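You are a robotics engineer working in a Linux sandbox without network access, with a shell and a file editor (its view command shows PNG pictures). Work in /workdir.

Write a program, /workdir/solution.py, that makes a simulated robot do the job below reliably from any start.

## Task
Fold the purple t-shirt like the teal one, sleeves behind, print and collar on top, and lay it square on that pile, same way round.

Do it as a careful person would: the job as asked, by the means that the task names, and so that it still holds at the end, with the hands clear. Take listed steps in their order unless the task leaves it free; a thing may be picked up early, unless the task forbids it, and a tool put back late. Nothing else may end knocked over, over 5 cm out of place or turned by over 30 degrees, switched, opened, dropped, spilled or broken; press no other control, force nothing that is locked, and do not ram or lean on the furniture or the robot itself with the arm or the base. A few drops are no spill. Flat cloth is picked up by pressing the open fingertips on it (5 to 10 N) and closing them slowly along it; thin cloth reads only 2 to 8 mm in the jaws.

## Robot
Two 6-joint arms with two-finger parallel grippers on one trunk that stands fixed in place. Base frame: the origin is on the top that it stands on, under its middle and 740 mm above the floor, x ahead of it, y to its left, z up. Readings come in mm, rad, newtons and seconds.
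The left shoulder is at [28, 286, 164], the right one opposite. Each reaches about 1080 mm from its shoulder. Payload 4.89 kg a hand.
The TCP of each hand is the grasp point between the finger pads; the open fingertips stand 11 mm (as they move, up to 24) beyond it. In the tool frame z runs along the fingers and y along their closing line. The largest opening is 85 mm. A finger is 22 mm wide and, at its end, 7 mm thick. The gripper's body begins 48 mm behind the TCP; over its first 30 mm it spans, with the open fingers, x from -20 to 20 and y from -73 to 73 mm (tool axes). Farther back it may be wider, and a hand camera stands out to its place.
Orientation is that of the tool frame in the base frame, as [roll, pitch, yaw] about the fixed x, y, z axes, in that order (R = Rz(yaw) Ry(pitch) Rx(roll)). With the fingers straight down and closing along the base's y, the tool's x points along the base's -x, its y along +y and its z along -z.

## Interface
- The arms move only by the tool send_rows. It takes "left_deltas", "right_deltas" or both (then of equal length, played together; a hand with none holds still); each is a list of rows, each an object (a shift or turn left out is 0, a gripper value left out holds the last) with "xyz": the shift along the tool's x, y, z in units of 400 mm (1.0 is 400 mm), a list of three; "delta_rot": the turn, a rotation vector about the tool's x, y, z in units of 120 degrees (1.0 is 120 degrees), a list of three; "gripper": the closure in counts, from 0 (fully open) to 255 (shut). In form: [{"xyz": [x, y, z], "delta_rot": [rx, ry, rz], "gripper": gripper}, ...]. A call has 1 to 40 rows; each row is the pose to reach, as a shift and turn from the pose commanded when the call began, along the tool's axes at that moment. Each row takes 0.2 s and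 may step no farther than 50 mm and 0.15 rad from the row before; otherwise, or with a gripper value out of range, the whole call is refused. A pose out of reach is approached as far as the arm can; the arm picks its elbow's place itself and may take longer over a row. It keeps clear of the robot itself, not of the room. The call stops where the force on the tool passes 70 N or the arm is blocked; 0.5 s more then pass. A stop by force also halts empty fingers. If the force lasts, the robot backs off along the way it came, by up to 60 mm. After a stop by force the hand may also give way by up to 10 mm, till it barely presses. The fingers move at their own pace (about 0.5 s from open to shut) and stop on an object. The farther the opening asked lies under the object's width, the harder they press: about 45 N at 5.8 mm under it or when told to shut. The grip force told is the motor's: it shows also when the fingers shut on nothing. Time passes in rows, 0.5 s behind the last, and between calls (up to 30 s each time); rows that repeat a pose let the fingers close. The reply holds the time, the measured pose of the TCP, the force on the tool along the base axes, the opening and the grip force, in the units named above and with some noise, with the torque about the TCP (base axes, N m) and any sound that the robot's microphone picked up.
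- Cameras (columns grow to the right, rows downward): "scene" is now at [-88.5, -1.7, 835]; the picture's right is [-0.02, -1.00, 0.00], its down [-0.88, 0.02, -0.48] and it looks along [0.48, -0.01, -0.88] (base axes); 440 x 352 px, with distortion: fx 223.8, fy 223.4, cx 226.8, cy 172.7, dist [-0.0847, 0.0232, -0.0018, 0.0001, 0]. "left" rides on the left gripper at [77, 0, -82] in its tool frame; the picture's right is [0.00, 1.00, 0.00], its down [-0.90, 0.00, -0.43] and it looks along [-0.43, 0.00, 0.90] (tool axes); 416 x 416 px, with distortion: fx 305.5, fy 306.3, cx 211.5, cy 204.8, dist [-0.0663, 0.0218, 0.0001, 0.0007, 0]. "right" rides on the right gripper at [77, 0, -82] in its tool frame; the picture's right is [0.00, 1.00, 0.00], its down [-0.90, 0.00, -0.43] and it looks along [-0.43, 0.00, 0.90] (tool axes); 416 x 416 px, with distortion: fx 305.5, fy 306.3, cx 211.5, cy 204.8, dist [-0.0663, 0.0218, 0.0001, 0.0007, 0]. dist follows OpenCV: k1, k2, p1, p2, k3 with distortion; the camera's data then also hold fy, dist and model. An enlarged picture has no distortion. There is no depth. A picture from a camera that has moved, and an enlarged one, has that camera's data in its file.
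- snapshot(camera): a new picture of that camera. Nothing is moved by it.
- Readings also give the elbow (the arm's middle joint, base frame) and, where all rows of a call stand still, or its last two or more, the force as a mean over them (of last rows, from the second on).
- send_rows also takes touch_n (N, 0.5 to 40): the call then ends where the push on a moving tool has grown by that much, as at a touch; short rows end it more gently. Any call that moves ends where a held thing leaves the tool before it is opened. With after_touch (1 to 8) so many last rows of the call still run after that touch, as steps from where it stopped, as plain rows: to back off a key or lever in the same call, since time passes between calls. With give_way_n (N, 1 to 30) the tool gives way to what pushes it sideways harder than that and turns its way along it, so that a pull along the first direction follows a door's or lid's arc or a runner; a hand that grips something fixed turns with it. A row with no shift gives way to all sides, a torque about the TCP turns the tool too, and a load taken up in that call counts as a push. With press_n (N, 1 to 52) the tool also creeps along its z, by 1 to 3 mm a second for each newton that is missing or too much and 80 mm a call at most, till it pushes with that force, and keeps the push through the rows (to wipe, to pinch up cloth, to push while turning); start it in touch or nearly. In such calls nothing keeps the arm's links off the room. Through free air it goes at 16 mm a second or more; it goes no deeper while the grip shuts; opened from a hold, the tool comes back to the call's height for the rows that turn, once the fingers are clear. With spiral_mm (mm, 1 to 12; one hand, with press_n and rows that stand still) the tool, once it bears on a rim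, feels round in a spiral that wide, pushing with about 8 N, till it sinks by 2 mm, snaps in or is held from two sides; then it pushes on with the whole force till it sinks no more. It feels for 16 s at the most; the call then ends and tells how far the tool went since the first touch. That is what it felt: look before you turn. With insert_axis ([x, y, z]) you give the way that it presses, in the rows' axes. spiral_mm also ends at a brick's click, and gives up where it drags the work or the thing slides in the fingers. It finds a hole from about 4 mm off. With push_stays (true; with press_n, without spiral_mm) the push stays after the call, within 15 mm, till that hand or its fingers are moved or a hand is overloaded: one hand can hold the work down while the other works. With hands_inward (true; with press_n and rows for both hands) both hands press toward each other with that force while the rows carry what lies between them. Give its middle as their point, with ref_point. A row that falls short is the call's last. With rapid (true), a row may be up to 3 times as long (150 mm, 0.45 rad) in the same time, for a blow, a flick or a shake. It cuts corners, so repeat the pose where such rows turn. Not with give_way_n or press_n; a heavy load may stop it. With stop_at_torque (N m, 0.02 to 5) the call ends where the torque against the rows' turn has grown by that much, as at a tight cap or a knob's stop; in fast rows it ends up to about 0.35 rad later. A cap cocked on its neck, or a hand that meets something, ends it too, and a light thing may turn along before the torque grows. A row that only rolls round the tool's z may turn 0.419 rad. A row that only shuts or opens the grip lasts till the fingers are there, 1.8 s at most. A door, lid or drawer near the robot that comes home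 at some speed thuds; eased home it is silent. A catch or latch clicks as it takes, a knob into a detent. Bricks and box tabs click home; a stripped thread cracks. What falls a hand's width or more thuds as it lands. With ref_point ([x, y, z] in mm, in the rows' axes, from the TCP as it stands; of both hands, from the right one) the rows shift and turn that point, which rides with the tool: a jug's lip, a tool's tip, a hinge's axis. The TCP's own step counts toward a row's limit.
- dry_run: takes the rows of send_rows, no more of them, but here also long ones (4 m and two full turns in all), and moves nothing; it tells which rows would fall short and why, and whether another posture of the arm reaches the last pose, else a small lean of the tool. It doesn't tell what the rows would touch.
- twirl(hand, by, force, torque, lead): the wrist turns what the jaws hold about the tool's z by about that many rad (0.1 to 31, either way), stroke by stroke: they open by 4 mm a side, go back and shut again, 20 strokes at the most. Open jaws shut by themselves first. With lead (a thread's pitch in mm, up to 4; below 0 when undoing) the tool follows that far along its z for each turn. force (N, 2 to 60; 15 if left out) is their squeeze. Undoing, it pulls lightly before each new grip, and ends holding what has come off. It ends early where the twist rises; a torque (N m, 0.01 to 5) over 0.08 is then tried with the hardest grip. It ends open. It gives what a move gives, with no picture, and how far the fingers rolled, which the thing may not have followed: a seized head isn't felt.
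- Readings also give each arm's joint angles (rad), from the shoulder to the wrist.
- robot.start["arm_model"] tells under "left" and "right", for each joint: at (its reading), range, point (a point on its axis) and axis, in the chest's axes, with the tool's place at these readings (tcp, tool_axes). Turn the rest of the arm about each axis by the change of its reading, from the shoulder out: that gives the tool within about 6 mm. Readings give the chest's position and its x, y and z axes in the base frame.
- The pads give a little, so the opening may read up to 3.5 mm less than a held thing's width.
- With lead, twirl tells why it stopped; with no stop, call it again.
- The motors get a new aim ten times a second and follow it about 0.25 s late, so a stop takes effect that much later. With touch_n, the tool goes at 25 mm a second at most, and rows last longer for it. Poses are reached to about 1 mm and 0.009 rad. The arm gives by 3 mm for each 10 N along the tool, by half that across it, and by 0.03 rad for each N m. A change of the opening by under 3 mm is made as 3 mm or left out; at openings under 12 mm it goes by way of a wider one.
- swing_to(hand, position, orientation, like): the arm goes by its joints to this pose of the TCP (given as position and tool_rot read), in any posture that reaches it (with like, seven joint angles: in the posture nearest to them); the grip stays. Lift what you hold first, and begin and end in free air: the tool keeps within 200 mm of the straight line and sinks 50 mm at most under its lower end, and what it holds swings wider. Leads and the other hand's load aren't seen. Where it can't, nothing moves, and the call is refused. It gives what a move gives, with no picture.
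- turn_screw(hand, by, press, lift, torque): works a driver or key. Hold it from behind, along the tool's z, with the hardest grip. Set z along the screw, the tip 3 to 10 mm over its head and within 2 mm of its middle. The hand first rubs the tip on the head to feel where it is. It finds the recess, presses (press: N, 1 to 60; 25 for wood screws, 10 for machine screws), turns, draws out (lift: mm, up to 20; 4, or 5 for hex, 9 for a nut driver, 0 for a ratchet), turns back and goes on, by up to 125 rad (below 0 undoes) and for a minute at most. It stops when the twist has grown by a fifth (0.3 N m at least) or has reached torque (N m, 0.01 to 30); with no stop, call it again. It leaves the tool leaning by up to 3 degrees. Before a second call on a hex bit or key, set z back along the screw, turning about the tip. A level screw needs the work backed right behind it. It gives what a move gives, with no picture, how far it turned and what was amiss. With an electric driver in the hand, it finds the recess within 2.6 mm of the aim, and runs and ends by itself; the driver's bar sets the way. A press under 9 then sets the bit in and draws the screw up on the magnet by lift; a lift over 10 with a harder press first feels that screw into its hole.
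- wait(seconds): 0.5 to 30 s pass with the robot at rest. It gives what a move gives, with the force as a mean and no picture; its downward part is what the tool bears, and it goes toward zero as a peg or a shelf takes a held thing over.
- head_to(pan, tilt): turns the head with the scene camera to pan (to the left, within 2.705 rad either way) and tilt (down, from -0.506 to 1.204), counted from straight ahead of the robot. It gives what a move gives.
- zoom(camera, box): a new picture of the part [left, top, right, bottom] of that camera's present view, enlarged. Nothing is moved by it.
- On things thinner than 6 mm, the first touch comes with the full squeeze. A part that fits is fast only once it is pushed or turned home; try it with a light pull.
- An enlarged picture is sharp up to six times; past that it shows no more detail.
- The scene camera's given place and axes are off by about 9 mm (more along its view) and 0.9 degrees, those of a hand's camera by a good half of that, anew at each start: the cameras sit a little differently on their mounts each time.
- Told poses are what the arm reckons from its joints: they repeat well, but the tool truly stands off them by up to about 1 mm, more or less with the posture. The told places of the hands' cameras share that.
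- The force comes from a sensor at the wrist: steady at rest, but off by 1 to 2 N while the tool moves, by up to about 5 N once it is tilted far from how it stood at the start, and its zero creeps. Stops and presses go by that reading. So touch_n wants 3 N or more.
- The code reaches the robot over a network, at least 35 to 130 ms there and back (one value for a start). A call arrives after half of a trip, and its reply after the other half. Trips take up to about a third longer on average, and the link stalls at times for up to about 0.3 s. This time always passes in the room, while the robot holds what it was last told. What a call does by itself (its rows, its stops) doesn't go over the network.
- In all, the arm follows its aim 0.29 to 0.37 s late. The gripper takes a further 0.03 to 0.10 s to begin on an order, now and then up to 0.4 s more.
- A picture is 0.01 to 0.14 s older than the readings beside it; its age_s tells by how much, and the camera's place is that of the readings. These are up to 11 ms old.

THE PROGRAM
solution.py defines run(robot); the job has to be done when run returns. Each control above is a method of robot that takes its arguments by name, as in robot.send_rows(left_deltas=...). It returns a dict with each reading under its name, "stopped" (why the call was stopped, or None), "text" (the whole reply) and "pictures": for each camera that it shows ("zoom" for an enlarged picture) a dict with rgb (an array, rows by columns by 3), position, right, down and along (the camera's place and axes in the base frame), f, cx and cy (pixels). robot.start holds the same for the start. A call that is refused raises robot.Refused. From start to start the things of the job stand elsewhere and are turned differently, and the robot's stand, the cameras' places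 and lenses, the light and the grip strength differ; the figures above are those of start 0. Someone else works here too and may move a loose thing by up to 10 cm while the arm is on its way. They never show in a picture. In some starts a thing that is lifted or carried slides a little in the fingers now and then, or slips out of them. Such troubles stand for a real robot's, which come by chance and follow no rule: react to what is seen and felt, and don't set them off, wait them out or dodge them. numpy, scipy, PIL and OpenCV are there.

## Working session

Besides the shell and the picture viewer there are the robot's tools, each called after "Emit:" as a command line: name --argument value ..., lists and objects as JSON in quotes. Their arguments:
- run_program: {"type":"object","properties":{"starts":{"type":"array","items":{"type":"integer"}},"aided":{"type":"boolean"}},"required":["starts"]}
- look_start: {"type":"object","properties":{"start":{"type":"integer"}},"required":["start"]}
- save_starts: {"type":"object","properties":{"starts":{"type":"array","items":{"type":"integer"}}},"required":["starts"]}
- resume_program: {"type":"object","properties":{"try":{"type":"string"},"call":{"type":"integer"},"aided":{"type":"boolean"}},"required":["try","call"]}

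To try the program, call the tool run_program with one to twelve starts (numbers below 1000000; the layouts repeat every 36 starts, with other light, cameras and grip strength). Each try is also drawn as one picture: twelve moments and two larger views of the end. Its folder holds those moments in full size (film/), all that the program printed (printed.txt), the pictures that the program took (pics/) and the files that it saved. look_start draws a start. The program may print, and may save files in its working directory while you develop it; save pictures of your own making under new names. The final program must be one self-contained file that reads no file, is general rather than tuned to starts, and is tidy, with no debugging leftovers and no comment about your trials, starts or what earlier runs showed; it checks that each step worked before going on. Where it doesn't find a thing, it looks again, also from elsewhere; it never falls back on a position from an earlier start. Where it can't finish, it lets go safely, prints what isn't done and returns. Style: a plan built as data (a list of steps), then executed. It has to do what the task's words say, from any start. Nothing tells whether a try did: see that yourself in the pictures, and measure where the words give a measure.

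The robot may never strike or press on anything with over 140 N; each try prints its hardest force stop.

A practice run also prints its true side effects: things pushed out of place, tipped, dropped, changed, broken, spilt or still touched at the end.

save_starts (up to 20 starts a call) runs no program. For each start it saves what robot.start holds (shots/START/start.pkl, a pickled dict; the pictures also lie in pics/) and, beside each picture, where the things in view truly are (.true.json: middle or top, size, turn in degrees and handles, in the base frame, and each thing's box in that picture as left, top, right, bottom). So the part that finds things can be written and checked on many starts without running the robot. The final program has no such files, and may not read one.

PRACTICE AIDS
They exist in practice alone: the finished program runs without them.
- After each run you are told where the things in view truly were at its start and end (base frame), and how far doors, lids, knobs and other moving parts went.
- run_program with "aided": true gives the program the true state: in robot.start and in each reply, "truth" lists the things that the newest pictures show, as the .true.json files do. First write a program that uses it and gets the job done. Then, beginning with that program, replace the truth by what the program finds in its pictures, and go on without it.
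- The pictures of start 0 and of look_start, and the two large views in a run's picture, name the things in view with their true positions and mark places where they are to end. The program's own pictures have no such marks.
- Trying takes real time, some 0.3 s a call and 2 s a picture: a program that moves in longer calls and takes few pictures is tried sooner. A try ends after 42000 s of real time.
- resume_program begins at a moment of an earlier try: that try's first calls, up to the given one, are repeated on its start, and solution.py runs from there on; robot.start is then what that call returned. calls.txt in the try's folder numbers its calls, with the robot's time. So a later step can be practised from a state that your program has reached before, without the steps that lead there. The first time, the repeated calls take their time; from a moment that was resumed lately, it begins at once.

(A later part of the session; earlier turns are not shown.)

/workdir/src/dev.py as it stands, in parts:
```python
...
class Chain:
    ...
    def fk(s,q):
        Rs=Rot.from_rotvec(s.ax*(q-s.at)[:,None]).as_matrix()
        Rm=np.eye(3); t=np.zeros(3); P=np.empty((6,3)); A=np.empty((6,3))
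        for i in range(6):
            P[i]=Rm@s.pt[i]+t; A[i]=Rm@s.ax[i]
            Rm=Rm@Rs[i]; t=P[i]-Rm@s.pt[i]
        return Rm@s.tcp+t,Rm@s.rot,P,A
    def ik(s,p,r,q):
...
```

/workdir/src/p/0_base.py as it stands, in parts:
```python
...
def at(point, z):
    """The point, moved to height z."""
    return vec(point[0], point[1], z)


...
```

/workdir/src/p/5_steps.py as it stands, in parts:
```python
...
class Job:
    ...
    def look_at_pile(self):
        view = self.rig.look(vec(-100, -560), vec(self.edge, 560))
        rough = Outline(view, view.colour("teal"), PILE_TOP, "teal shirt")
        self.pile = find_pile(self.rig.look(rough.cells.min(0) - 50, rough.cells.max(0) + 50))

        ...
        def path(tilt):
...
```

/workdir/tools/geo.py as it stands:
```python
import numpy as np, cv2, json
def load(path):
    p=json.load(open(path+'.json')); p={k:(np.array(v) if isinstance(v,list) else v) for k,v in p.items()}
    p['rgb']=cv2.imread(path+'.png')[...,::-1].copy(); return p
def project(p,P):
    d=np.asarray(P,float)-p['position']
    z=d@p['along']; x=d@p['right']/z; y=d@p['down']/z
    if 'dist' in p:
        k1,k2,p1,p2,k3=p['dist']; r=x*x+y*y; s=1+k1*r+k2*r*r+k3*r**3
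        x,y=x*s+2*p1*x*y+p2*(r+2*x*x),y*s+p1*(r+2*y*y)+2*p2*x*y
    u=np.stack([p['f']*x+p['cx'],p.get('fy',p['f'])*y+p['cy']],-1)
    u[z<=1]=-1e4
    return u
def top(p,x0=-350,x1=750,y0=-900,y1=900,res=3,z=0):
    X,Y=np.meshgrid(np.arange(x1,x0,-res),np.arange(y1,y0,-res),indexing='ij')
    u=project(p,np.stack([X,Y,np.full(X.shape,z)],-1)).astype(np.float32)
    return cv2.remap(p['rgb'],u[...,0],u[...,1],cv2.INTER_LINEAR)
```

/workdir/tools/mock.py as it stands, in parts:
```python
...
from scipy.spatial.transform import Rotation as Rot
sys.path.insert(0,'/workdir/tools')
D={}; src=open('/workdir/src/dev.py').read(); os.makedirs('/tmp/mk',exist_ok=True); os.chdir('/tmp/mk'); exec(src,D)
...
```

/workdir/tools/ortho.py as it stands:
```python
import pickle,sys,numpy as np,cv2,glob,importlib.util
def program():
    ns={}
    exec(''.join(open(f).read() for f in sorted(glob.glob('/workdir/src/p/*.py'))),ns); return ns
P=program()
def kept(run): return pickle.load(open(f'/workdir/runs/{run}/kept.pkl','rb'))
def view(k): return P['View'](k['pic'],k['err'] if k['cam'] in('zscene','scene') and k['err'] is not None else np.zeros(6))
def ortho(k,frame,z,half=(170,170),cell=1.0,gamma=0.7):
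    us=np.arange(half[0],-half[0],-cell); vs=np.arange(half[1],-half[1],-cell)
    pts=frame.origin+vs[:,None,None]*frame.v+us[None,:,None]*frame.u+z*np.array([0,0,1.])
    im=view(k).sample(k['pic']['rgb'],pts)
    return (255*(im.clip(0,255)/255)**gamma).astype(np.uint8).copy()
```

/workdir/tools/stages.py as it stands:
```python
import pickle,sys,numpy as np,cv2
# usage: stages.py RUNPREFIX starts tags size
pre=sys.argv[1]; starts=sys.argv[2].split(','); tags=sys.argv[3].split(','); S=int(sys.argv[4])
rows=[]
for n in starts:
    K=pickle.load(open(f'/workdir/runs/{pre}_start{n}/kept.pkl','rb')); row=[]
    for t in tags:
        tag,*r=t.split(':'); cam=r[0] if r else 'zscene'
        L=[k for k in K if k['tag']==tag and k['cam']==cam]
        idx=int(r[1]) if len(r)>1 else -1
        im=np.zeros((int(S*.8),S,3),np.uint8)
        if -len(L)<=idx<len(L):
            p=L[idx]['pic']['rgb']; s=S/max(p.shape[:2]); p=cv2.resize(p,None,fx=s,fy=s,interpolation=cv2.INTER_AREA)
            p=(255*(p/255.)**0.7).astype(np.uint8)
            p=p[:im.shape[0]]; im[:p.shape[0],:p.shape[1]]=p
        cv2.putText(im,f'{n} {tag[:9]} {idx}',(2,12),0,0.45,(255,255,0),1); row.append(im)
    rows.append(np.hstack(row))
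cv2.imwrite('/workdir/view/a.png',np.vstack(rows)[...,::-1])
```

Emit:
run_program --starts '[0,1,5,9,20,3,12,11,15,29,2,22]' --aided true

```text
start 0: the program ran to its end; ended at 164 s after 84 calls; force stops 0; side effects: none; picture: runs/014_start0/film.png
truly, at the start (base frame, mm): purple t-shirt middle [348.0, -59.0, 24.0], its own corners (two of the hem, then the upper outer ends) [[372.0, -40.0, 1.0], [347.0, -38.0, 1.0], [313.0, -101.0, 1.0], [328.0, 21.0, 7.0]], the middle of its top edge [373.0, -114.0, 10.0], 23% lying open; folded teal t-shirt middle [256.0, 260.0, 31.0], turned 77.0 degrees; folded yellow t-shirt middle [257.0, 259.0, 10.0], turned 75.0 degrees
truly, at the end (base frame, mm): purple t-shirt middle [274.0, 259.0, 57.0], its own corners (two of the hem, then the upper outer ends) [[178.0, 200.0, 43.0], [224.0, 356.0, 49.0], [215.0, 239.0, 60.0], [262.0, 289.0, 47.0]], the middle of its top edge [170.0, 283.0, 44.0], 29% lying open

start 1: the program ran to its end; ended at 80 s after 50 calls; force stops 1, the hardest at 115 N; side effects: tee pile is still touched; picture: runs/014_start1/film.png
truly, at the start (base frame, mm): purple t-shirt middle [293.0, -31.0, 24.0], its own corners (two of the hem, then the upper outer ends) [[324.0, -30.0, 1.0], [304.0, -14.0, 1.0], [241.0, -45.0, 1.0], [324.0, 45.0, 7.0]], the middle of its top edge [282.0, -91.0, 10.0], 24% lying open; folded teal t-shirt middle [305.0, 244.0, 31.0], turned 109.0 degrees; folded yellow t-shirt middle [307.0, 238.0, 10.0], turned 106.0 degrees
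truly, at the end (base frame, mm): purple t-shirt middle [317.0, -54.0, 4.0], its own corners (two of the hem, then the upper outer ends) [[106.0, -197.0, 16.0], [131.0, 85.0, 10.0], [443.0, 172.0, 6.0], [425.0, -291.0, 5.0]], the middle of its top edge [515.0, -53.0, 2.0], 92% lying open; folded yellow t-shirt middle [307.0, 238.0, 10.0], turned 106.0 degrees; folded teal t-shirt middle [305.0, 244.0, 29.0], turned 109.0 degrees
fold_left Trouble('a move fell short (stopped in row 13 (right hand): the force on the tool passed its limit at 115 N (the readings are from after the stop); the commanded pose is now the measured one)')

start 5: the program ran to its end; ended at 90 s after 52 calls; force stops 0; side effects: purple tee is still touched; picture: runs/014_start5/film.png
truly, at the start (base frame, mm): purple t-shirt middle [320.0, -120.0, 24.0], its own corners (two of the hem, then the upper outer ends) [[349.0, -111.0, 1.0], [326.0, -100.0, 1.0], [271.0, -145.0, 1.0], [333.0, -38.0, 7.0]], the middle of its top edge [322.0, -180.0, 10.0], 24% lying open
truly, at the end (base frame, mm): purple t-shirt middle [318.0, -59.0, 5.0], its own corners (two of the hem, then the upper outer ends) [[93.0, -187.0, 12.0], [108.0, 75.0, 36.0], [442.0, 177.0, 2.0], [432.0, -286.0, 7.0]], the middle of its top edge [518.0, -67.0, 2.0], 94% lying open; folded yellow t-shirt middle [282.0, 228.0, 10.0], turned 99.0 degrees; folded teal t-shirt middle [271.0, 249.0, 31.0], turned 102.0 degrees
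fold_left Trouble('the cloth slipped out of the right hand')

start 9: the program ran to its end; ended at 160 s after 83 calls; force stops 0; side effects: none; picture: runs/014_start9/film.png
truly, at the start (base frame, mm): purple t-shirt middle [410.0, -144.0, 24.0], its own corners (two of the hem, then the upper outer ends) [[438.0, -132.0, 1.0], [414.0, -124.0, 1.0], [365.0, -175.0, 1.0], [412.0, -61.0, 7.0]], the middle of its top edge [420.0, -204.0, 10.0], 23% lying open
truly, at the end (base frame, mm): purple t-shirt middle [250.0, 246.0, 57.0], its own corners (two of the hem, then the upper outer ends) [[167.0, 213.0, 43.0], [190.0, 327.0, 47.0], [216.0, 209.0, 69.0], [220.0, 280.0, 47.0]], the middle of its top edge [176.0, 267.0, 44.0], 27% lying open

start 20: the program ran to its end; ended at 157 s after 85 calls; force stops 0; side effects: none; picture: runs/014_start20/film.png
truly, at the start (base frame, mm): purple t-shirt middle [369.0, -79.0, 24.0], its own corners (two of the hem, then the upper outer ends) [[398.0, -67.0, 1.0], [374.0, -58.0, 1.0], [324.0, -109.0, 1.0], [373.0, 4.0, 7.0]], the middle of its top edge [378.0, -139.0, 10.0], 23% lying open; folded teal t-shirt middle [421.0, 305.0, 31.0], turned 89.0 degrees; folded yellow t-shirt middle [423.0, 304.0, 10.0], turned 86.0 degrees
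truly, at the end (base frame, mm): purple t-shirt middle [436.0, 308.0, 59.0], its own corners (two of the hem, then the upper outer ends) [[345.0, 261.0, 43.0], [379.0, 348.0, 43.0], [404.0, 262.0, 63.0], [417.0, 348.0, 63.0]], the middle of its top edge [297.0, 312.0, 36.0], 27% lying open; folded teal t-shirt middle [421.0, 305.0, 31.0], turned 89.0 degrees; folded yellow t-shirt middle [423.0, 304.0, 10.0], turned 86.0 degrees

start 3: the program ran to its end; ended at 164 s after 118 calls; force stops 0; side effects: none; picture: runs/014_start3/film.png
truly, at the start (base frame, mm): purple t-shirt middle [320.0, -118.0, 24.0], its own corners (two of the hem, then the upper outer ends) [[349.0, -106.0, 1.0], [325.0, -97.0, 1.0], [275.0, -148.0, 1.0], [325.0, -35.0, 7.0]], the middle of its top edge [329.0, -178.0, 10.0], 23% lying open; folded teal t-shirt middle [292.0, 219.0, 31.0], turned 121.0 degrees
truly, at the end (base frame, mm): purple t-shirt middle [299.0, 223.0, 56.0], its own corners (two of the hem, then the upper outer ends) [[262.0, 129.0, 48.0], [216.0, 254.0, 48.0], [264.0, 165.0, 56.0], [265.0, 255.0, 47.0]], the middle of its top edge [183.0, 151.0, 29.0], 30% lying open; folded teal t-shirt middle [292.0, 219.0, 31.0], turned 121.0 degrees

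start 12: the program ran to its end; ended at 158 s after 87 calls; force stops 0; side effects: none; picture: runs/014_start12/film.png
truly, at the start (base frame, mm): purple t-shirt middle [270.0, -157.0, 24.0], its own corners (two of the hem, then the upper outer ends) [[299.0, -148.0, 1.0], [276.0, -137.0, 1.0], [222.0, -182.0, 1.0], [282.0, -75.0, 7.0]], the middle of its top edge [272.0, -217.0, 10.0], 23% lying open; folded teal t-shirt middle [207.0, 218.0, 31.0], turned 71.0 degrees; folded yellow t-shirt middle [209.0, 212.0, 10.0], turned 69.0 degrees
truly, at the end (base frame, mm): purple t-shirt middle [226.0, 211.0, 57.0], its own corners (two of the hem, then the upper outer ends) [[122.0, 178.0, 48.0], [182.0, 292.0, 46.0], [176.0, 204.0, 61.0], [208.0, 261.0, 46.0]], the middle of its top edge [106.0, 258.0, 43.0], 28% lying open

start 11: the program ran to its end; ended at 89 s after 72 calls; force stops 0; side effects: purple tee is still touched; picture: runs/014_start11/film.png
truly, at the start (base frame, mm): purple t-shirt middle [295.0, -89.0, 24.0], its own corners (two of the hem, then the upper outer ends) [[325.0, -85.0, 1.0], [304.0, -71.0, 1.0], [244.0, -108.0, 1.0], [318.0, -10.0, 7.0]], the middle of its top edge [289.0, -150.0, 10.0], 24% lying open; folded teal t-shirt middle [265.0, 300.0, 31.0], turned 70.0 degrees; folded yellow t-shirt middle [267.0, 293.0, 10.0], turned 67.0 degrees
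truly, at the end (base frame, mm): purple t-shirt middle [374.0, -40.0, 8.0], its own corners (two of the hem, then the upper outer ends) [[462.0, -205.0, 4.0], [458.0, 98.0, 1.0], [374.0, 140.0, 4.0], [414.0, -225.0, 1.0]], the middle of its top edge [492.0, -30.0, 7.0], 47% lying open; folded yellow t-shirt middle [267.0, 293.0, 10.0], turned 67.0 degrees; folded teal t-shirt middle [265.0, 300.0, 31.0], turned 70.0 degrees
left3 Trouble('the fingers shut on nothing')

start 15: the program ran to its end; ended at 127 s after 287 calls; force stops 0; side effects: purple tee is still touched; picture: runs/014_start15/film.png
truly, at the start (base frame, mm): purple t-shirt middle [229.0, -34.0, 24.0], its own corners (two of the hem, then the upper outer ends) [[259.0, -28.0, 1.0], [237.0, -15.0, 1.0], [179.0, -56.0, 1.0], [248.0, 46.0, 7.0]], the middle of its top edge [227.0, -95.0, 10.0], 23% lying open
truly, at the end (base frame, mm): purple t-shirt middle [244.0, -94.0, 17.0], its own corners (two of the hem, then the upper outer ends) [[329.0, -121.0, 14.0], [327.0, -56.0, 14.0], [252.0, -69.0, 33.0], [208.0, -120.0, 46.0]], the middle of its top edge [362.0, -74.0, 2.0], 23% lying open; folded yellow t-shirt middle [212.0, 234.0, 10.0], turned 84.0 degrees; folded teal t-shirt middle [210.0, 234.0, 31.0], turned 87.0 degrees
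right3 Trouble('a move fell short (out of reach)')

start 29: the program ran to its end; ended at 66 s after 44 calls; force stops 0; side effects: purple tee is still touched; picture: runs/014_start29/film.png
truly, at the start (base frame, mm): purple t-shirt middle [156.0, -90.0, 24.0], its own corners (two of the hem, then the upper outer ends) [[185.0, -80.0, 1.0], [162.0, -70.0, 1.0], [110.0, -118.0, 1.0], [164.0, -8.0, 7.0]], the middle of its top edge [162.0, -151.0, 10.0], 23% lying open; folded teal t-shirt middle [241.0, 245.0, 31.0], turned 91.0 degrees; folded yellow t-shirt middle [243.0, 242.0, 10.0], turned 89.0 degrees
truly, at the end (base frame, mm): purple t-shirt middle [188.0, -79.0, 62.0], its own corners (two of the hem, then the upper outer ends) [[118.0, -240.0, 225.0], [115.0, 56.0, 223.0], [264.0, 127.0, 14.0], [270.0, -269.0, 1.0]], the middle of its top edge [348.0, -64.0, 3.0], 51% lying open; folded teal t-shirt middle [241.0, 245.0, 31.0], turned 91.0 degrees; folded yellow t-shirt middle [243.0, 242.0, 10.0], turned 89.0 degrees
turn3 Trouble('a move fell short (stopped in row 13 (right hand): the arm was blocked (forearm on something outside); the commanded pose is now the measured one)')

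start 2: the program ran to its end; ended at 70 s after 44 calls; force stops 0; side effects: purple tee is still touched; picture: runs/014_start2/film.png
truly, at the start (base frame, mm): purple t-shirt middle [257.0, -36.0, 24.0], its own corners (two of the hem, then the upper outer ends) [[288.0, -38.0, 1.0], [270.0, -20.0, 1.0], [203.0, -45.0, 1.0], [295.0, 37.0, 7.0]], the middle of its top edge [240.0, -95.0, 10.0], 23% lying open
truly, at the end (base frame, mm): purple t-shirt middle [221.0, -95.0, 50.0], its own corners (two of the hem, then the upper outer ends) [[116.0, -241.0, 197.0], [114.0, 61.0, 195.0], [292.0, 89.0, 1.0], [299.0, -293.0, 1.0]], the middle of its top edge [402.0, -97.0, 2.0], 61% lying open; folded teal t-shirt middle [125.0, 217.0, 31.0], turned 106.0 degrees; folded yellow t-shirt middle [126.0, 209.0, 10.0], turned 104.0 degrees
turn3 Trouble('a move fell short (stopped in row 15 (right hand): the arm was blocked (forearm on something outside); the commanded pose is now the measured one)')

start 22: the program ran to its end; ended at 121 s after 127 calls; force stops 0; side effects: none; picture: runs/014_start22/film.png
truly, at the start (base frame, mm): purple t-shirt middle [340.0, -122.0, 24.0], its own corners (two of the hem, then the upper outer ends) [[371.0, -122.0, 1.0], [352.0, -105.0, 1.0], [287.0, -132.0, 1.0], [376.0, -47.0, 7.0]], the middle of its top edge [325.0, -181.0, 10.0], 23% lying open; folded teal t-shirt middle [285.0, 262.0, 31.0], turned 77.0 degrees; folded yellow t-shirt middle [287.0, 261.0, 10.0], turned 75.0 degrees
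truly, at the end (base frame, mm): purple t-shirt middle [284.0, 254.0, 58.0], its own corners (two of the hem, then the upper outer ends) [[234.0, 250.0, 43.0], [192.0, 282.0, 43.0], [320.0, 289.0, 42.0], [288.0, 197.0, 42.0]], the middle of its top edge [164.0, 259.0, 43.0], 25% lying open
```

```bash
cd /workdir && cat > tools/ends.py <<'E'
import sys; sys.path.insert(0,'/workdir/tools')
from ortho import *
# ends.py RUN starts : packet on the table and on the pile, seen from above, with the pile's true box
I=[]
for n in sys.argv[2].split(','):
    K=kept(f'{sys.argv[1]}_start{n}'); k=K[-1]
    T=[t for kk in K for name,t in kk['things'].items() if 'teal' in name]
    if T: T=T[-1]; F=P['Frame'](np.array(T['centre']),np.radians(T['yaw']+90))
    else: F=P['find_pile'](view([k for k in K if k['tag']=='survey'][-1])).frame
    im=ortho(k,F,58,half=(150,165),cell=0.8); h,w=im.shape[:2]
    cv2.rectangle(im,(int(w/2-94.5/.8),int(h/2-114.5/.8)),(int(w/2+94.5/.8),int(h/2+114.5/.8)),(255,255,0),1)
    cv2.putText(im,f"{n} top {k['truth']['top_z'] if k['truth'] else ''}",(3,16),0,0.55,(255,255,0),2); I.append(im)
c=int(sys.argv[3]) if len(sys.argv)>3 else 4
I+=[I[0]*0]*(-len(I)%c)
cv2.imwrite('/workdir/view/b.png',np.vstack([np.hstack(I[i:i+c]) for i in range(0,len(I),c)])[...,::-1])
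E
sed -i 's/im=np.zeros((S,S,3),np.uint8)/im=np.zeros((int(S*.8),S,3),np.uint8)/; s/im\[:p.shape\[0\],:p.shape\[1\]\]=p\[:S,:S\]/p=p[:im.shape[0]]; im[:p.shape[0],:p.shape[1]]=p/' tools/stages.py
python3 tools/stages.py 014 0,9,20,3,12 turn_over:zscene:1,fold_left:zscene:1,fold_right:zscene:1,fold_hem:zscene:1,stack:zscene:1 340; python3 tools/ends.py 014 0,9,20,3,12,22 3
```

```text
(no output)
```

View /workdir/view/a.png

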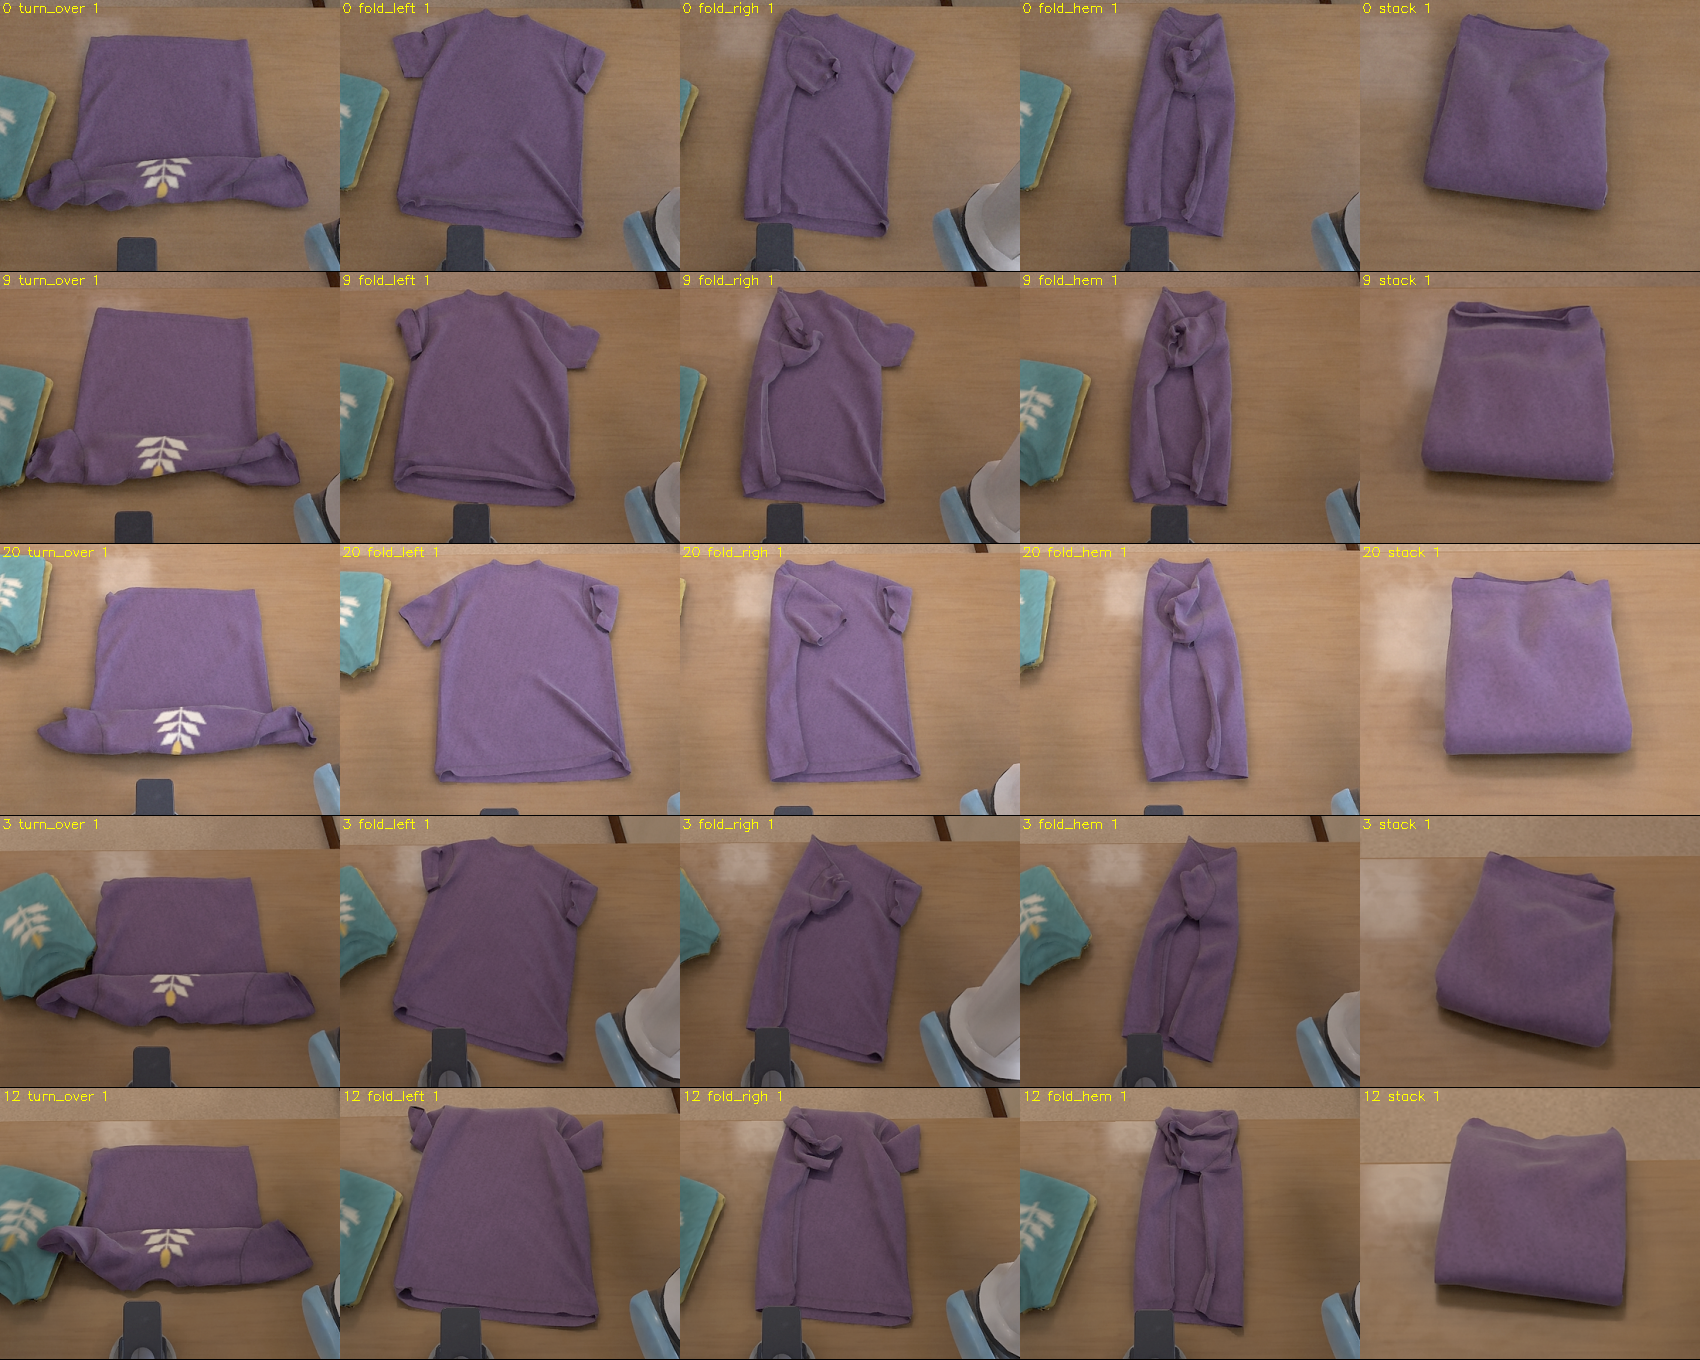

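View /workdir/view/b.png

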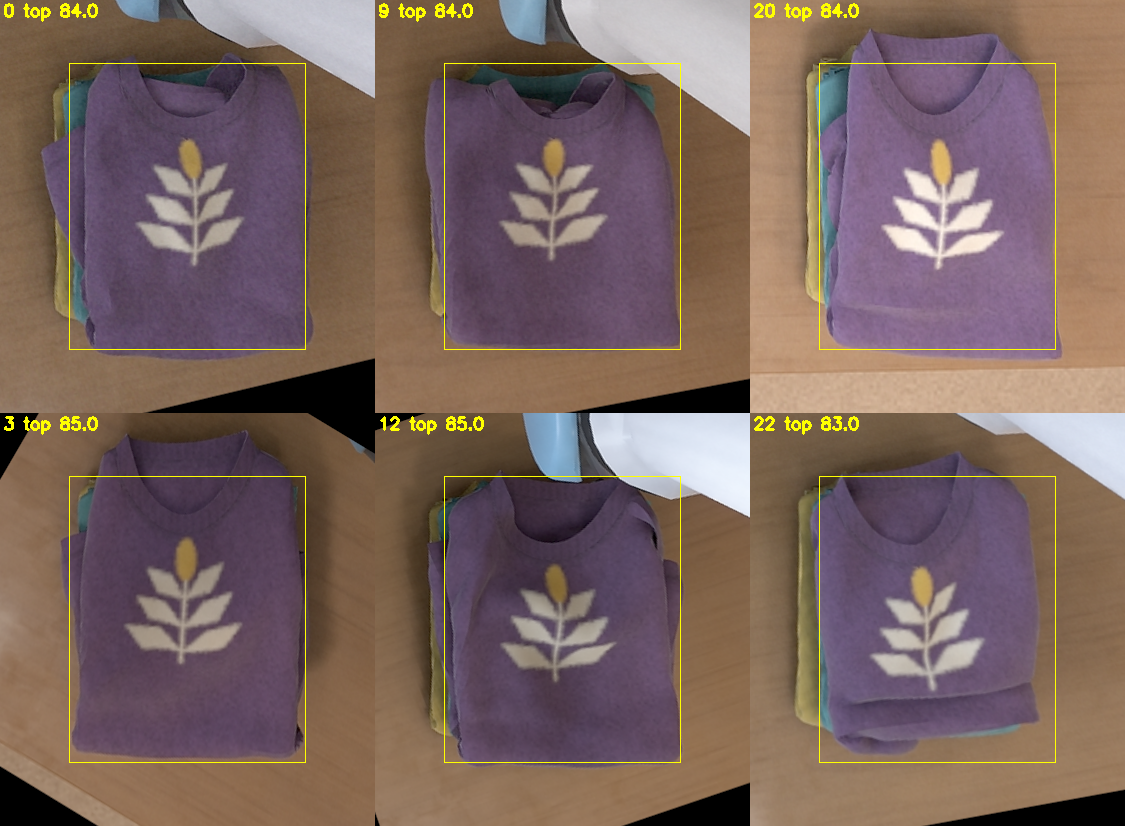

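```bash
cd /workdir && python3 - <<'E'
import cv2,glob,numpy as np
I=[]
for n in (1,29,2,15):
    f=cv2.imread(f'runs/014_start{n}/film.png'); I.append(f[600:,:640])
cv2.imwrite('view/a.png',np.vstack([np.hstack(I[:2]),np.hstack(I[2:])]))
E
for n in 1 5 29 2; do echo == $n; grep -v -E '^\s|Trace' runs/014_start$n/log.txt | tail -5 | cut -c1-260; done; grep -E '^[0-9]+\.0' runs/014_start*/log.txt | cut -c1-110; tail -3 runs/014_start29/calls.txt | cut -c1-600
```

```text
== 1
turn_over send_rows 4  t 72.5 real 670  l[133, 84, 121] w32.4 r[112, -192, 123] w32.4
fold_left send_rows 12  t 75.7 real 674  l[561, 168, 379] w32.4 r[560, -170, 380] w32.4
fold_left send_rows 13  t 79.7 real 681 stopped in row 13 (right hand): the force on the tool passed its limit at 115 N (the readings are from after the stop); the commanded pose is now the measured one l[143, 99, 52] w32.4 r[405, 166, 62] w32.8
<run_path>.Trouble: a move fell short (stopped in row 13 (right hand): the force on the tool passed its limit at 115 N (the readings are from after the stop); the commanded pose is now the measured one)

== 5
fold_left send_rows 13  t 76.4 real 624  l[119, 96, 28] w32.0 r[416, 160, 31] w35.6
fold_left send_rows 6 P t 89.1 real 770  l[120, 96, 27] w2.4 r[415, 158, 26] w1.2
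fold_left send_rows 12  t 90.3 real 782 stopped in row 3 (right hand): the held thing left the tool; the commanded pose is now the measured one l[117, 72, 56] w2.4 r[407, 104, 102] w0.0
<run_path>.Trouble: the cloth slipped out of the right hand

== 29
turn3 send_rows 6 P t 58.0 real 525  l[319, 68, 27] w3.6 r[316, -207, 26] w2.5
turn3 send_rows 18  t 62.3 real 576  l[419, 52, 466] w3.2 r[418, -229, 467] w2.5
turn3 send_rows 13  t 65.5 real 614 stopped in row 13 (right hand): the arm was blocked (forearm on something outside); the commanded pose is now the measured one l[115, 51, 245] w3.2 r[119, -228, 247] w2.5
<run_path>.Trouble: a move fell short (stopped in row 13 (right hand): the arm was blocked (forearm on something outside); the commanded pose is now the measured one)

== 2
turn3 send_rows 6 P t 61.8 real 615  l[372, 74, 27] w2.4 r[366, -196, 26] w7.7
turn3 send_rows 18  t 66.0 real 659  l[468, 49, 466] w2.4 r[464, -228, 467] w2.9
turn3 send_rows 15  t 69.8 real 690 stopped in row 15 (right hand): the arm was blocked (forearm on something outside); the commanded pose is now the measured one l[114, 50, 214] w2.4 r[117, -226, 219] w2.9
<run_path>.Trouble: a move fell short (stopped in row 15 (right hand): the arm was blocked (forearm on something outside); the commanded pose is now the measured one)

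runs/014_start0/log.txt:550.0 [255. 259.   0.] [100. -40.   0.] -0.13962634015954636 [-5.0000e-03  7.0000e-03 
runs/014_start1/log.txt:546.0 [303. 242.   0.] [100. -56.   0.] -0.06981317007977318 [-8.000e-03  2.000e-03  1
runs/014_start11/log.txt:550.0 [265. 299.   0.] [100. -56.   0.] 0.0 [ 7.0000e-03  2.0000e-03  1.0000e-03  4.0
runs/014_start12/log.txt:446.0 [206. 215.   0.] [ 92. -56.   0.] -0.13962634015954636 [ 9.000e-03 -4.000e-03 -
runs/014_start15/log.txt:400.0 [209. 233.   0.] [ 84. -56.   0.] -0.20943951023931956 [ 1.3000e-02 -8.0000e-03
runs/014_start2/log.txt:448.0 [124. 216.   0.] [ 84. -56.   0.] -0.20943951023931956 [-2.000e-03 -9.000e-03 -2
runs/014_start20/log.txt:600.0 [419. 304.   0.] [148. -64.   0.] 0.0 [ 6.000e-03  1.000e-03 -1.000e-03 -6.055e
runs/014_start22/log.txt:594.0 [282. 258.   0.] [156. -56.   0.] 0.0 [-5.0000e-03  1.0000e-03 -1.6000e-02 -1.1
runs/014_start29/log.txt:400.0 [241. 246.   0.] [ 84. -56.   0.] -0.20943951023931956 [ 4.0000e-03 -3.0000e-03
runs/014_start3/log.txt:494.0 [288. 217.   0.] [ 92. -48.   0.] -0.2792526803190927 [ 0.007 -0.012 -0.    -5.4
runs/014_start5/log.txt:546.0 [284. 243.   0.] [100. -56.   0.] -0.06981317007977318 [ 3.000e-03 -8.000e-03 -2
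runs/014_start9/log.txt:548.0 [240. 255.   0.] [108. -24.   0.] -0.06981317007977318 [-5.0000e-03 -3.0000e-03 
42 58.0 s send_rows
43 62.3 s send_rows
44 65.5 s send_rows
```

View /workdir/view/a.png

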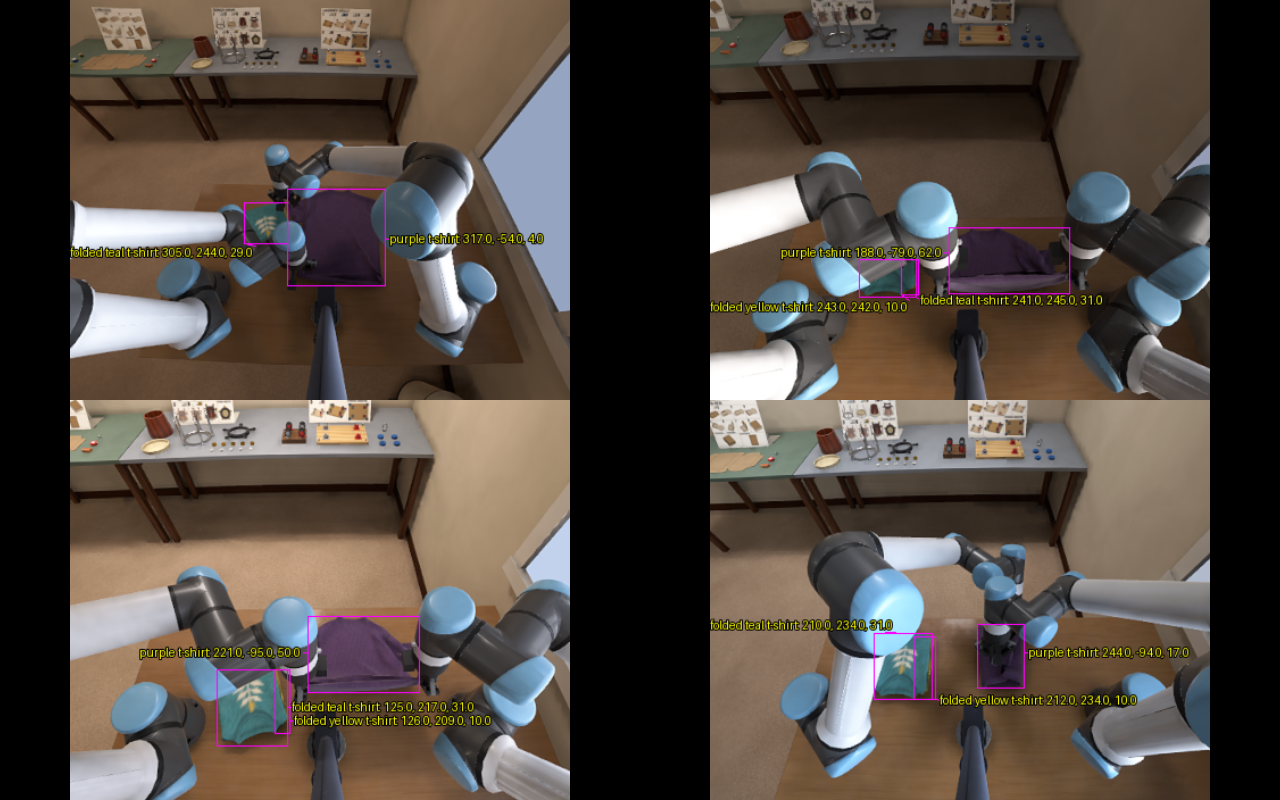

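```bash
cd /workdir && sed -n '/^class Chain/,/^class [A-BD-Z]/p' src/dev.py | head -40; python3 - <<'E'
import pickle,numpy as np,json
s=pickle.load(open('/workdir/shots/29/start.pkl','rb'))
for j in s['arm_model']['right']['joints'] if 'joints' in s['arm_model']['right'] else s['arm_model']['right']: print(j)
print({k:v for k,v in s['arm_model']['right'].items() if k!='joints'}); print(s['right_elbow'],s['right_position'],s['right_joint angles'])
print([t['name'] for t in json.load(open('/workdir/shots/29/pics/000_scene.true.json'))['things']])
E
cat tools/lay.py
```

```text
class Chain:
    """Kinematics of one arm."""
    USED=[0,1,3,4,5,6]
    def __init__(s, model, chest):
        u=s.USED
        s.at=np.array(model['at'])[u]; s.lim=np.array(model['range'])[u]
        s.pt=np.array(model['point'])[u]+chest; ax=np.array(model['axis'])[u]; s.ax=ax/np.linalg.norm(ax,axis=1)[:,None]
        s.tcp=np.array(model['tcp'])+chest; s.rot=Rot.from_matrix(np.array(model['tool_axes']).T).as_matrix()
    def fk(s,q):
        Rs=Rot.from_rotvec(s.ax*(q-s.at)[:,None]).as_matrix()
        Rm=np.eye(3); t=np.zeros(3); P=np.empty((6,3)); A=np.empty((6,3))
        for i in range(6):
            P[i]=Rm@s.pt[i]+t; A[i]=Rm@s.ax[i]
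            Rm=Rm@Rs[i]; t=P[i]-Rm@s.pt[i]
        return Rm@s.tcp+t,Rm@s.rot,P,A
    def ik(s,p,r,q):
        Rg=r.as_matrix(); q=q.copy()
        for _ in range(30):
            t,Rm,P,A=s.fk(q)
            e=np.r_[p-t,300*Rot.from_matrix(Rg@Rm.T).as_rotvec()]
            if np.abs(e).max()<0.5: return q
            J=np.r_[np.cross(A,t-P).T,300*A.T]
            d=J.T@np.linalg.solve(J@J.T+25*np.eye(6),e)
            q+=d*min(1,0.4/np.abs(d).max())
        return None
def aim(az,el,spin=0.0):
    """tool pointing at azimuth az, el below horizontal; camera underneath"""
    return Rot.from_euler('z',az)*Rot.from_euler('y',el-np.pi/2)*DOWN*Rot.from_euler('z',spin)

OTHER={'left':'right','right':'left'}; SG={'left':-1,'right':1}
def w2g(w): return int(round(255*(1-w/85)))
def campose(target, dist, az, el, flip=False):
    a=V(np.cos(az)*np.cos(el),np.sin(az)*np.cos(el),-np.sin(el))
    dn=V(np.cos(az)*np.sin(el),np.sin(az)*np.sin(el),np.cos(el))*(-1 if flip else 1)
    C=np.c_[np.cross(dn,a),dn,a]
    T=np.c_[V(0,1,0),V(-0.9036,0,-0.4284),V(-0.4284,0,0.9036)]
    Rm=Rot.from_matrix(C@T.T)
    return np.array(target)-a*dist-Rm.apply(V(77,0,-82)),Rm
def unit(v): v=np.array(v,float); return v/np.linalg.norm(v)
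def XY(p,z=0): return V(p[0],p[1],z)
at
range
point
axis
slides
tcp
tool_axes
{'at': [-0.23667, 0.08133, 0.0, 1.55317, 1.6331, 1.5708, -0.23719], 'range': [[-2.96706, 2.96706], [-1.65806, 1.95477], [0.0, 0.0], [0.03491, 2.86234], [-1.15192, 4.76475], [-2.96706, 2.96706], [-3.05433, 3.05433]], 'point': [[60.0, -420.0, 0.0], [92.4, -285.8, 0.0], [92.4, -285.8, 0.0], [95.2, -421.3, 423.6], [475.5, -513.0, 398.7], [505.3, -389.6, 398.7], [602.4, -413.0, 298.6]], 'axis': [[0.0, 0.0, 1.0], [0.2345, 0.9721, 0.0], [0.0, 0.0, 0.0], [0.2345, 0.9721, 0.0], [-0.2345, -0.9721, 0.0], [-0.9721, 0.2345, 0.0013], [-0.0012, 0.0003, -1.0]], 'slides': [False, False, False, False, False, False, False], 'tcp': [602.2, -412.9, 156.5], 'tool_axes': [[-1.0, -0.0004, 0.0012], [-0.0004, 1.0, 0.0003], [-0.0012, 0.0003, -1.0]]}
[95.1, -421.0, 588.1] [602.2, -412.9, 320.7] [-0.237, 0.082, 0.0, 1.553, 1.634, 1.571, -0.237]
['purple t-shirt', 'folded teal t-shirt', 'folded yellow t-shirt']
import sys,pickle,json; sys.path.insert(0,'/workdir/tools')
from geo import *; from sheet import *
EDGE=[575,545,445,480,625,540,480,455,635,565,565,565,440,455,610,440,505,505,660,495,610,640,600,585,595,600,495,555,485,405,505,540,355,530,545,505]
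if __name__=='__main__':
    I=[]
    for n in range(36):
        p=load(f'/workdir/shots/{n}/pics/000_scene')
        I.append(top(p,-60,700,-480,480,4))
    sheet(I,6,'/workdir/view/a.png',list(range(36)))
```

```bash
cd /workdir && cat > tools/arm.py <<'E'
import sys,pickle,os; sys.path.insert(0,'/workdir/tools')
from ortho import *
from scipy.spatial.transform import Rotation as Rot
D={}; _c=os.getcwd(); os.makedirs('/tmp/mk',exist_ok=True); os.chdir('/tmp/mk'); exec(open('/workdir/src/dev.py').read(),D); os.chdir(_c)
S0=pickle.load(open('/workdir/shots/0/start.pkl','rb'))
CH={h:D['Chain'](S0['arm_model'][h],np.array([0,0,164.])) for h in('left','right')}
def joints(h,p,r):
    C=CH[h]; q=C.at.copy(); p0,r0=C.tcp,Rot.from_matrix(C.rot)
    for s in np.linspace(0,1,9)[1:]:
        pp,rr=P['between'](h,(p0,r0),(p,r),s); q=C.ik(pp,rr,q)
        if q is None: return None
    return C.fk(q)[2],q
E
python3 - <<'E'
import sys; sys.path.insert(0,'/workdir/tools')
from arm import *
vec,aim,leaned=P['vec'],P['aim'],P['leaned']
for p in ((118,-228,247),(117,-226,219),(71,-207,30),(80,-200,110),(112,-192,123),(180,-308,82),(210,-284,80),(175,-235,100)):
    p=vec(*p); J,q=joints('right',p,leaned('right',p,aim(np.pi/2))); print(p,'elbow',J[2].round(),'w1',J[3].round(),q.round(2))
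for z in (30,130,250,450):
    print('z',z,'x:',list(range(80,400,50)))
    for y in (-140,-180,-220,-260,-300):
        print(y,[int(joints('right',vec(x,y,z),leaned('right',vec(x,y,z),aim(np.pi/2)))[0][2][1]) for x in range(80,400,50)])
E
```

```text
[ 118. -228.  247.] elbow [-169. -599.  474.] w1 [ 133. -351.  499.] [ 0.69 -0.75  2.26  1.37  1.66 -0.88]
[ 117. -226.  219.] elbow [-166. -601.  475.] w1 [ 134. -349.  471.] [ 0.7  -0.75  2.33  1.44  1.66 -0.87]
[  71. -207.   30.] elbow [ -55. -564.  547.] w1 [ 115. -333.  280.] [ 0.93 -0.45  2.77  2.22  1.64 -0.63]
[  80. -200.  110.] elbow [-110. -622.  497.] w1 [ 119. -335.  358.] [ 0.9  -0.67  2.6   1.86  1.62 -0.67]
[ 112. -192.  123.] elbow [-142. -601.  491.] w1 [ 128. -346.  367.] [ 0.76 -0.69  2.58  1.87  1.59 -0.81]
[ 180. -308.   82.] elbow [-184. -454.  511.] w1 [ 164. -396.  338.] [ 0.17 -0.62  2.64  1.75  1.75 -1.38]
[ 210. -284.   80.] elbow [-185. -450.  510.] w1 [ 161. -398.  333.] [ 0.15 -0.62  2.66  1.9   1.66 -1.41]
[ 175. -235.  100.] elbow [-177. -521.  502.] w1 [ 151. -370.  349.] [ 0.43 -0.65  2.62  1.88  1.63 -1.14]
z 30 x: [80, 130, 180, 230, 280, 330, 380]
-140 [-499, -479, -455, -433, -414, -399, -387]
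-180 [-551, -517, -480, -450, -427, -411, -400]
-220 [-562, -527, -490, -455, -432, -418, -408]
-260 [-557, -516, -476, -442, -425, -417, -412]
-300 [-540, -495, -450, -417, -403, -408, -412]
z 130 x: [80, 130, 180, 230, 280, 330, 380]
-140 [-593, -563, -528, -495, -465, -441, -422]
-180 [-629, -585, -541, -502, -470, -446, -428]
-220 [-629, -580, -530, -491, -462, -442, -428]
-260 [-620, -562, -505, -458, -438, -428, -421]
-300 [-606, -532, -466, -419, -396, -403, -407]
z 250 x: [80, 130, 180, 230, 280, 330, 380]
-140 [-622, -591, -555, -521, -491, -465, -443]
-180 [-643, -600, -557, -519, -489, -464, -444]
-220 [-639, -588, -537, -499, -473, -453, -438]
-260 [-631, -569, -510, -460, -442, -432, -425]
-300 [-619, -538, -469, -420, -394, -401, -405]
z 450 x: [80, 130, 180, 230, 280, 330, 380]
-140 [-594, -567, -538, -509, -483, -461, -441]
-180 [-608, -572, -536, -506, -480, -459, -442]
-220 [-602, -560, -518, -487, -465, -449, -436]
-260 [-594, -543, -494, -453, -437, -430, -424]
-300 [-586, -517, -459, -418, -397, -402, -406]
```

```bash
cd /workdir && python3 tools/stages.py 014 22,15,11 turn3:zscene:1,turn3:zscene:2,left3:zscene:1,right3:zscene:1,stack:zscene:1 340; for n in 22 15 11; do echo == $n; sed -n '/^turn3/,$p' runs/014_start$n/log.txt | grep -v -E '^\s|Trace' | cut -c1-130 | grep -E 'P t|collar|side3|hem v|Trouble'; done
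```

```text
== 22
turn3 send_rows 6 P t 51.2 real 411  l[474, 53, 26] w2.0 r[452, -215, 26] w2.8
collar at 432.0
side3 195.0 163.5
hem v 412.0
left3 send_rows 6 P t 75.1 real 630  l[344, 134, 37] w2.0 r[470, 95, 28] w2.4
side3 195.0 136.5
hem v 404.5
right3 send_rows 6 P t 89.4 real 727  l[470, -178, 28] w3.6 r[350, -225, 26] w2.4
stack send_rows 6 P t 106.4 real 895  l[289, 18, 32] w4.3 r[292, -114, 32] w4.1
== 15
turn3 send_rows 6 P t 60.3 real 525  l[335, 66, 26] w6.1 r[327, -205, 27] w2.9
collar at 431.5
side3 197.5 155.5
hem v 415.0
left3 send_rows 6 P t 87.5 real 734  l[203, 93, 29] w3.8 r[332, 52, 28] w2.9
side3 199.0 146.0
hem v 403.0
right3 send_rows 6 P t 124.4 real 896  l[325, -223, 28] w2.6 r[216, -283, 28] w2.6
<run_path>.Trouble: a move fell short (out of reach)
== 11
turn3 send_rows 6 P t 62.3 real 582  l[448, 75, 26] w3.6 r[451, -197, 26] w2.7
collar at 421.5
side3 186.0 171.0
hem v 412.0
left3 send_rows 6 P t 89.4 real 841  l[342, 133, 29] w3.1 r[466, 100, 27] w0.0
<run_path>.Trouble: the fingers shut on nothing
```

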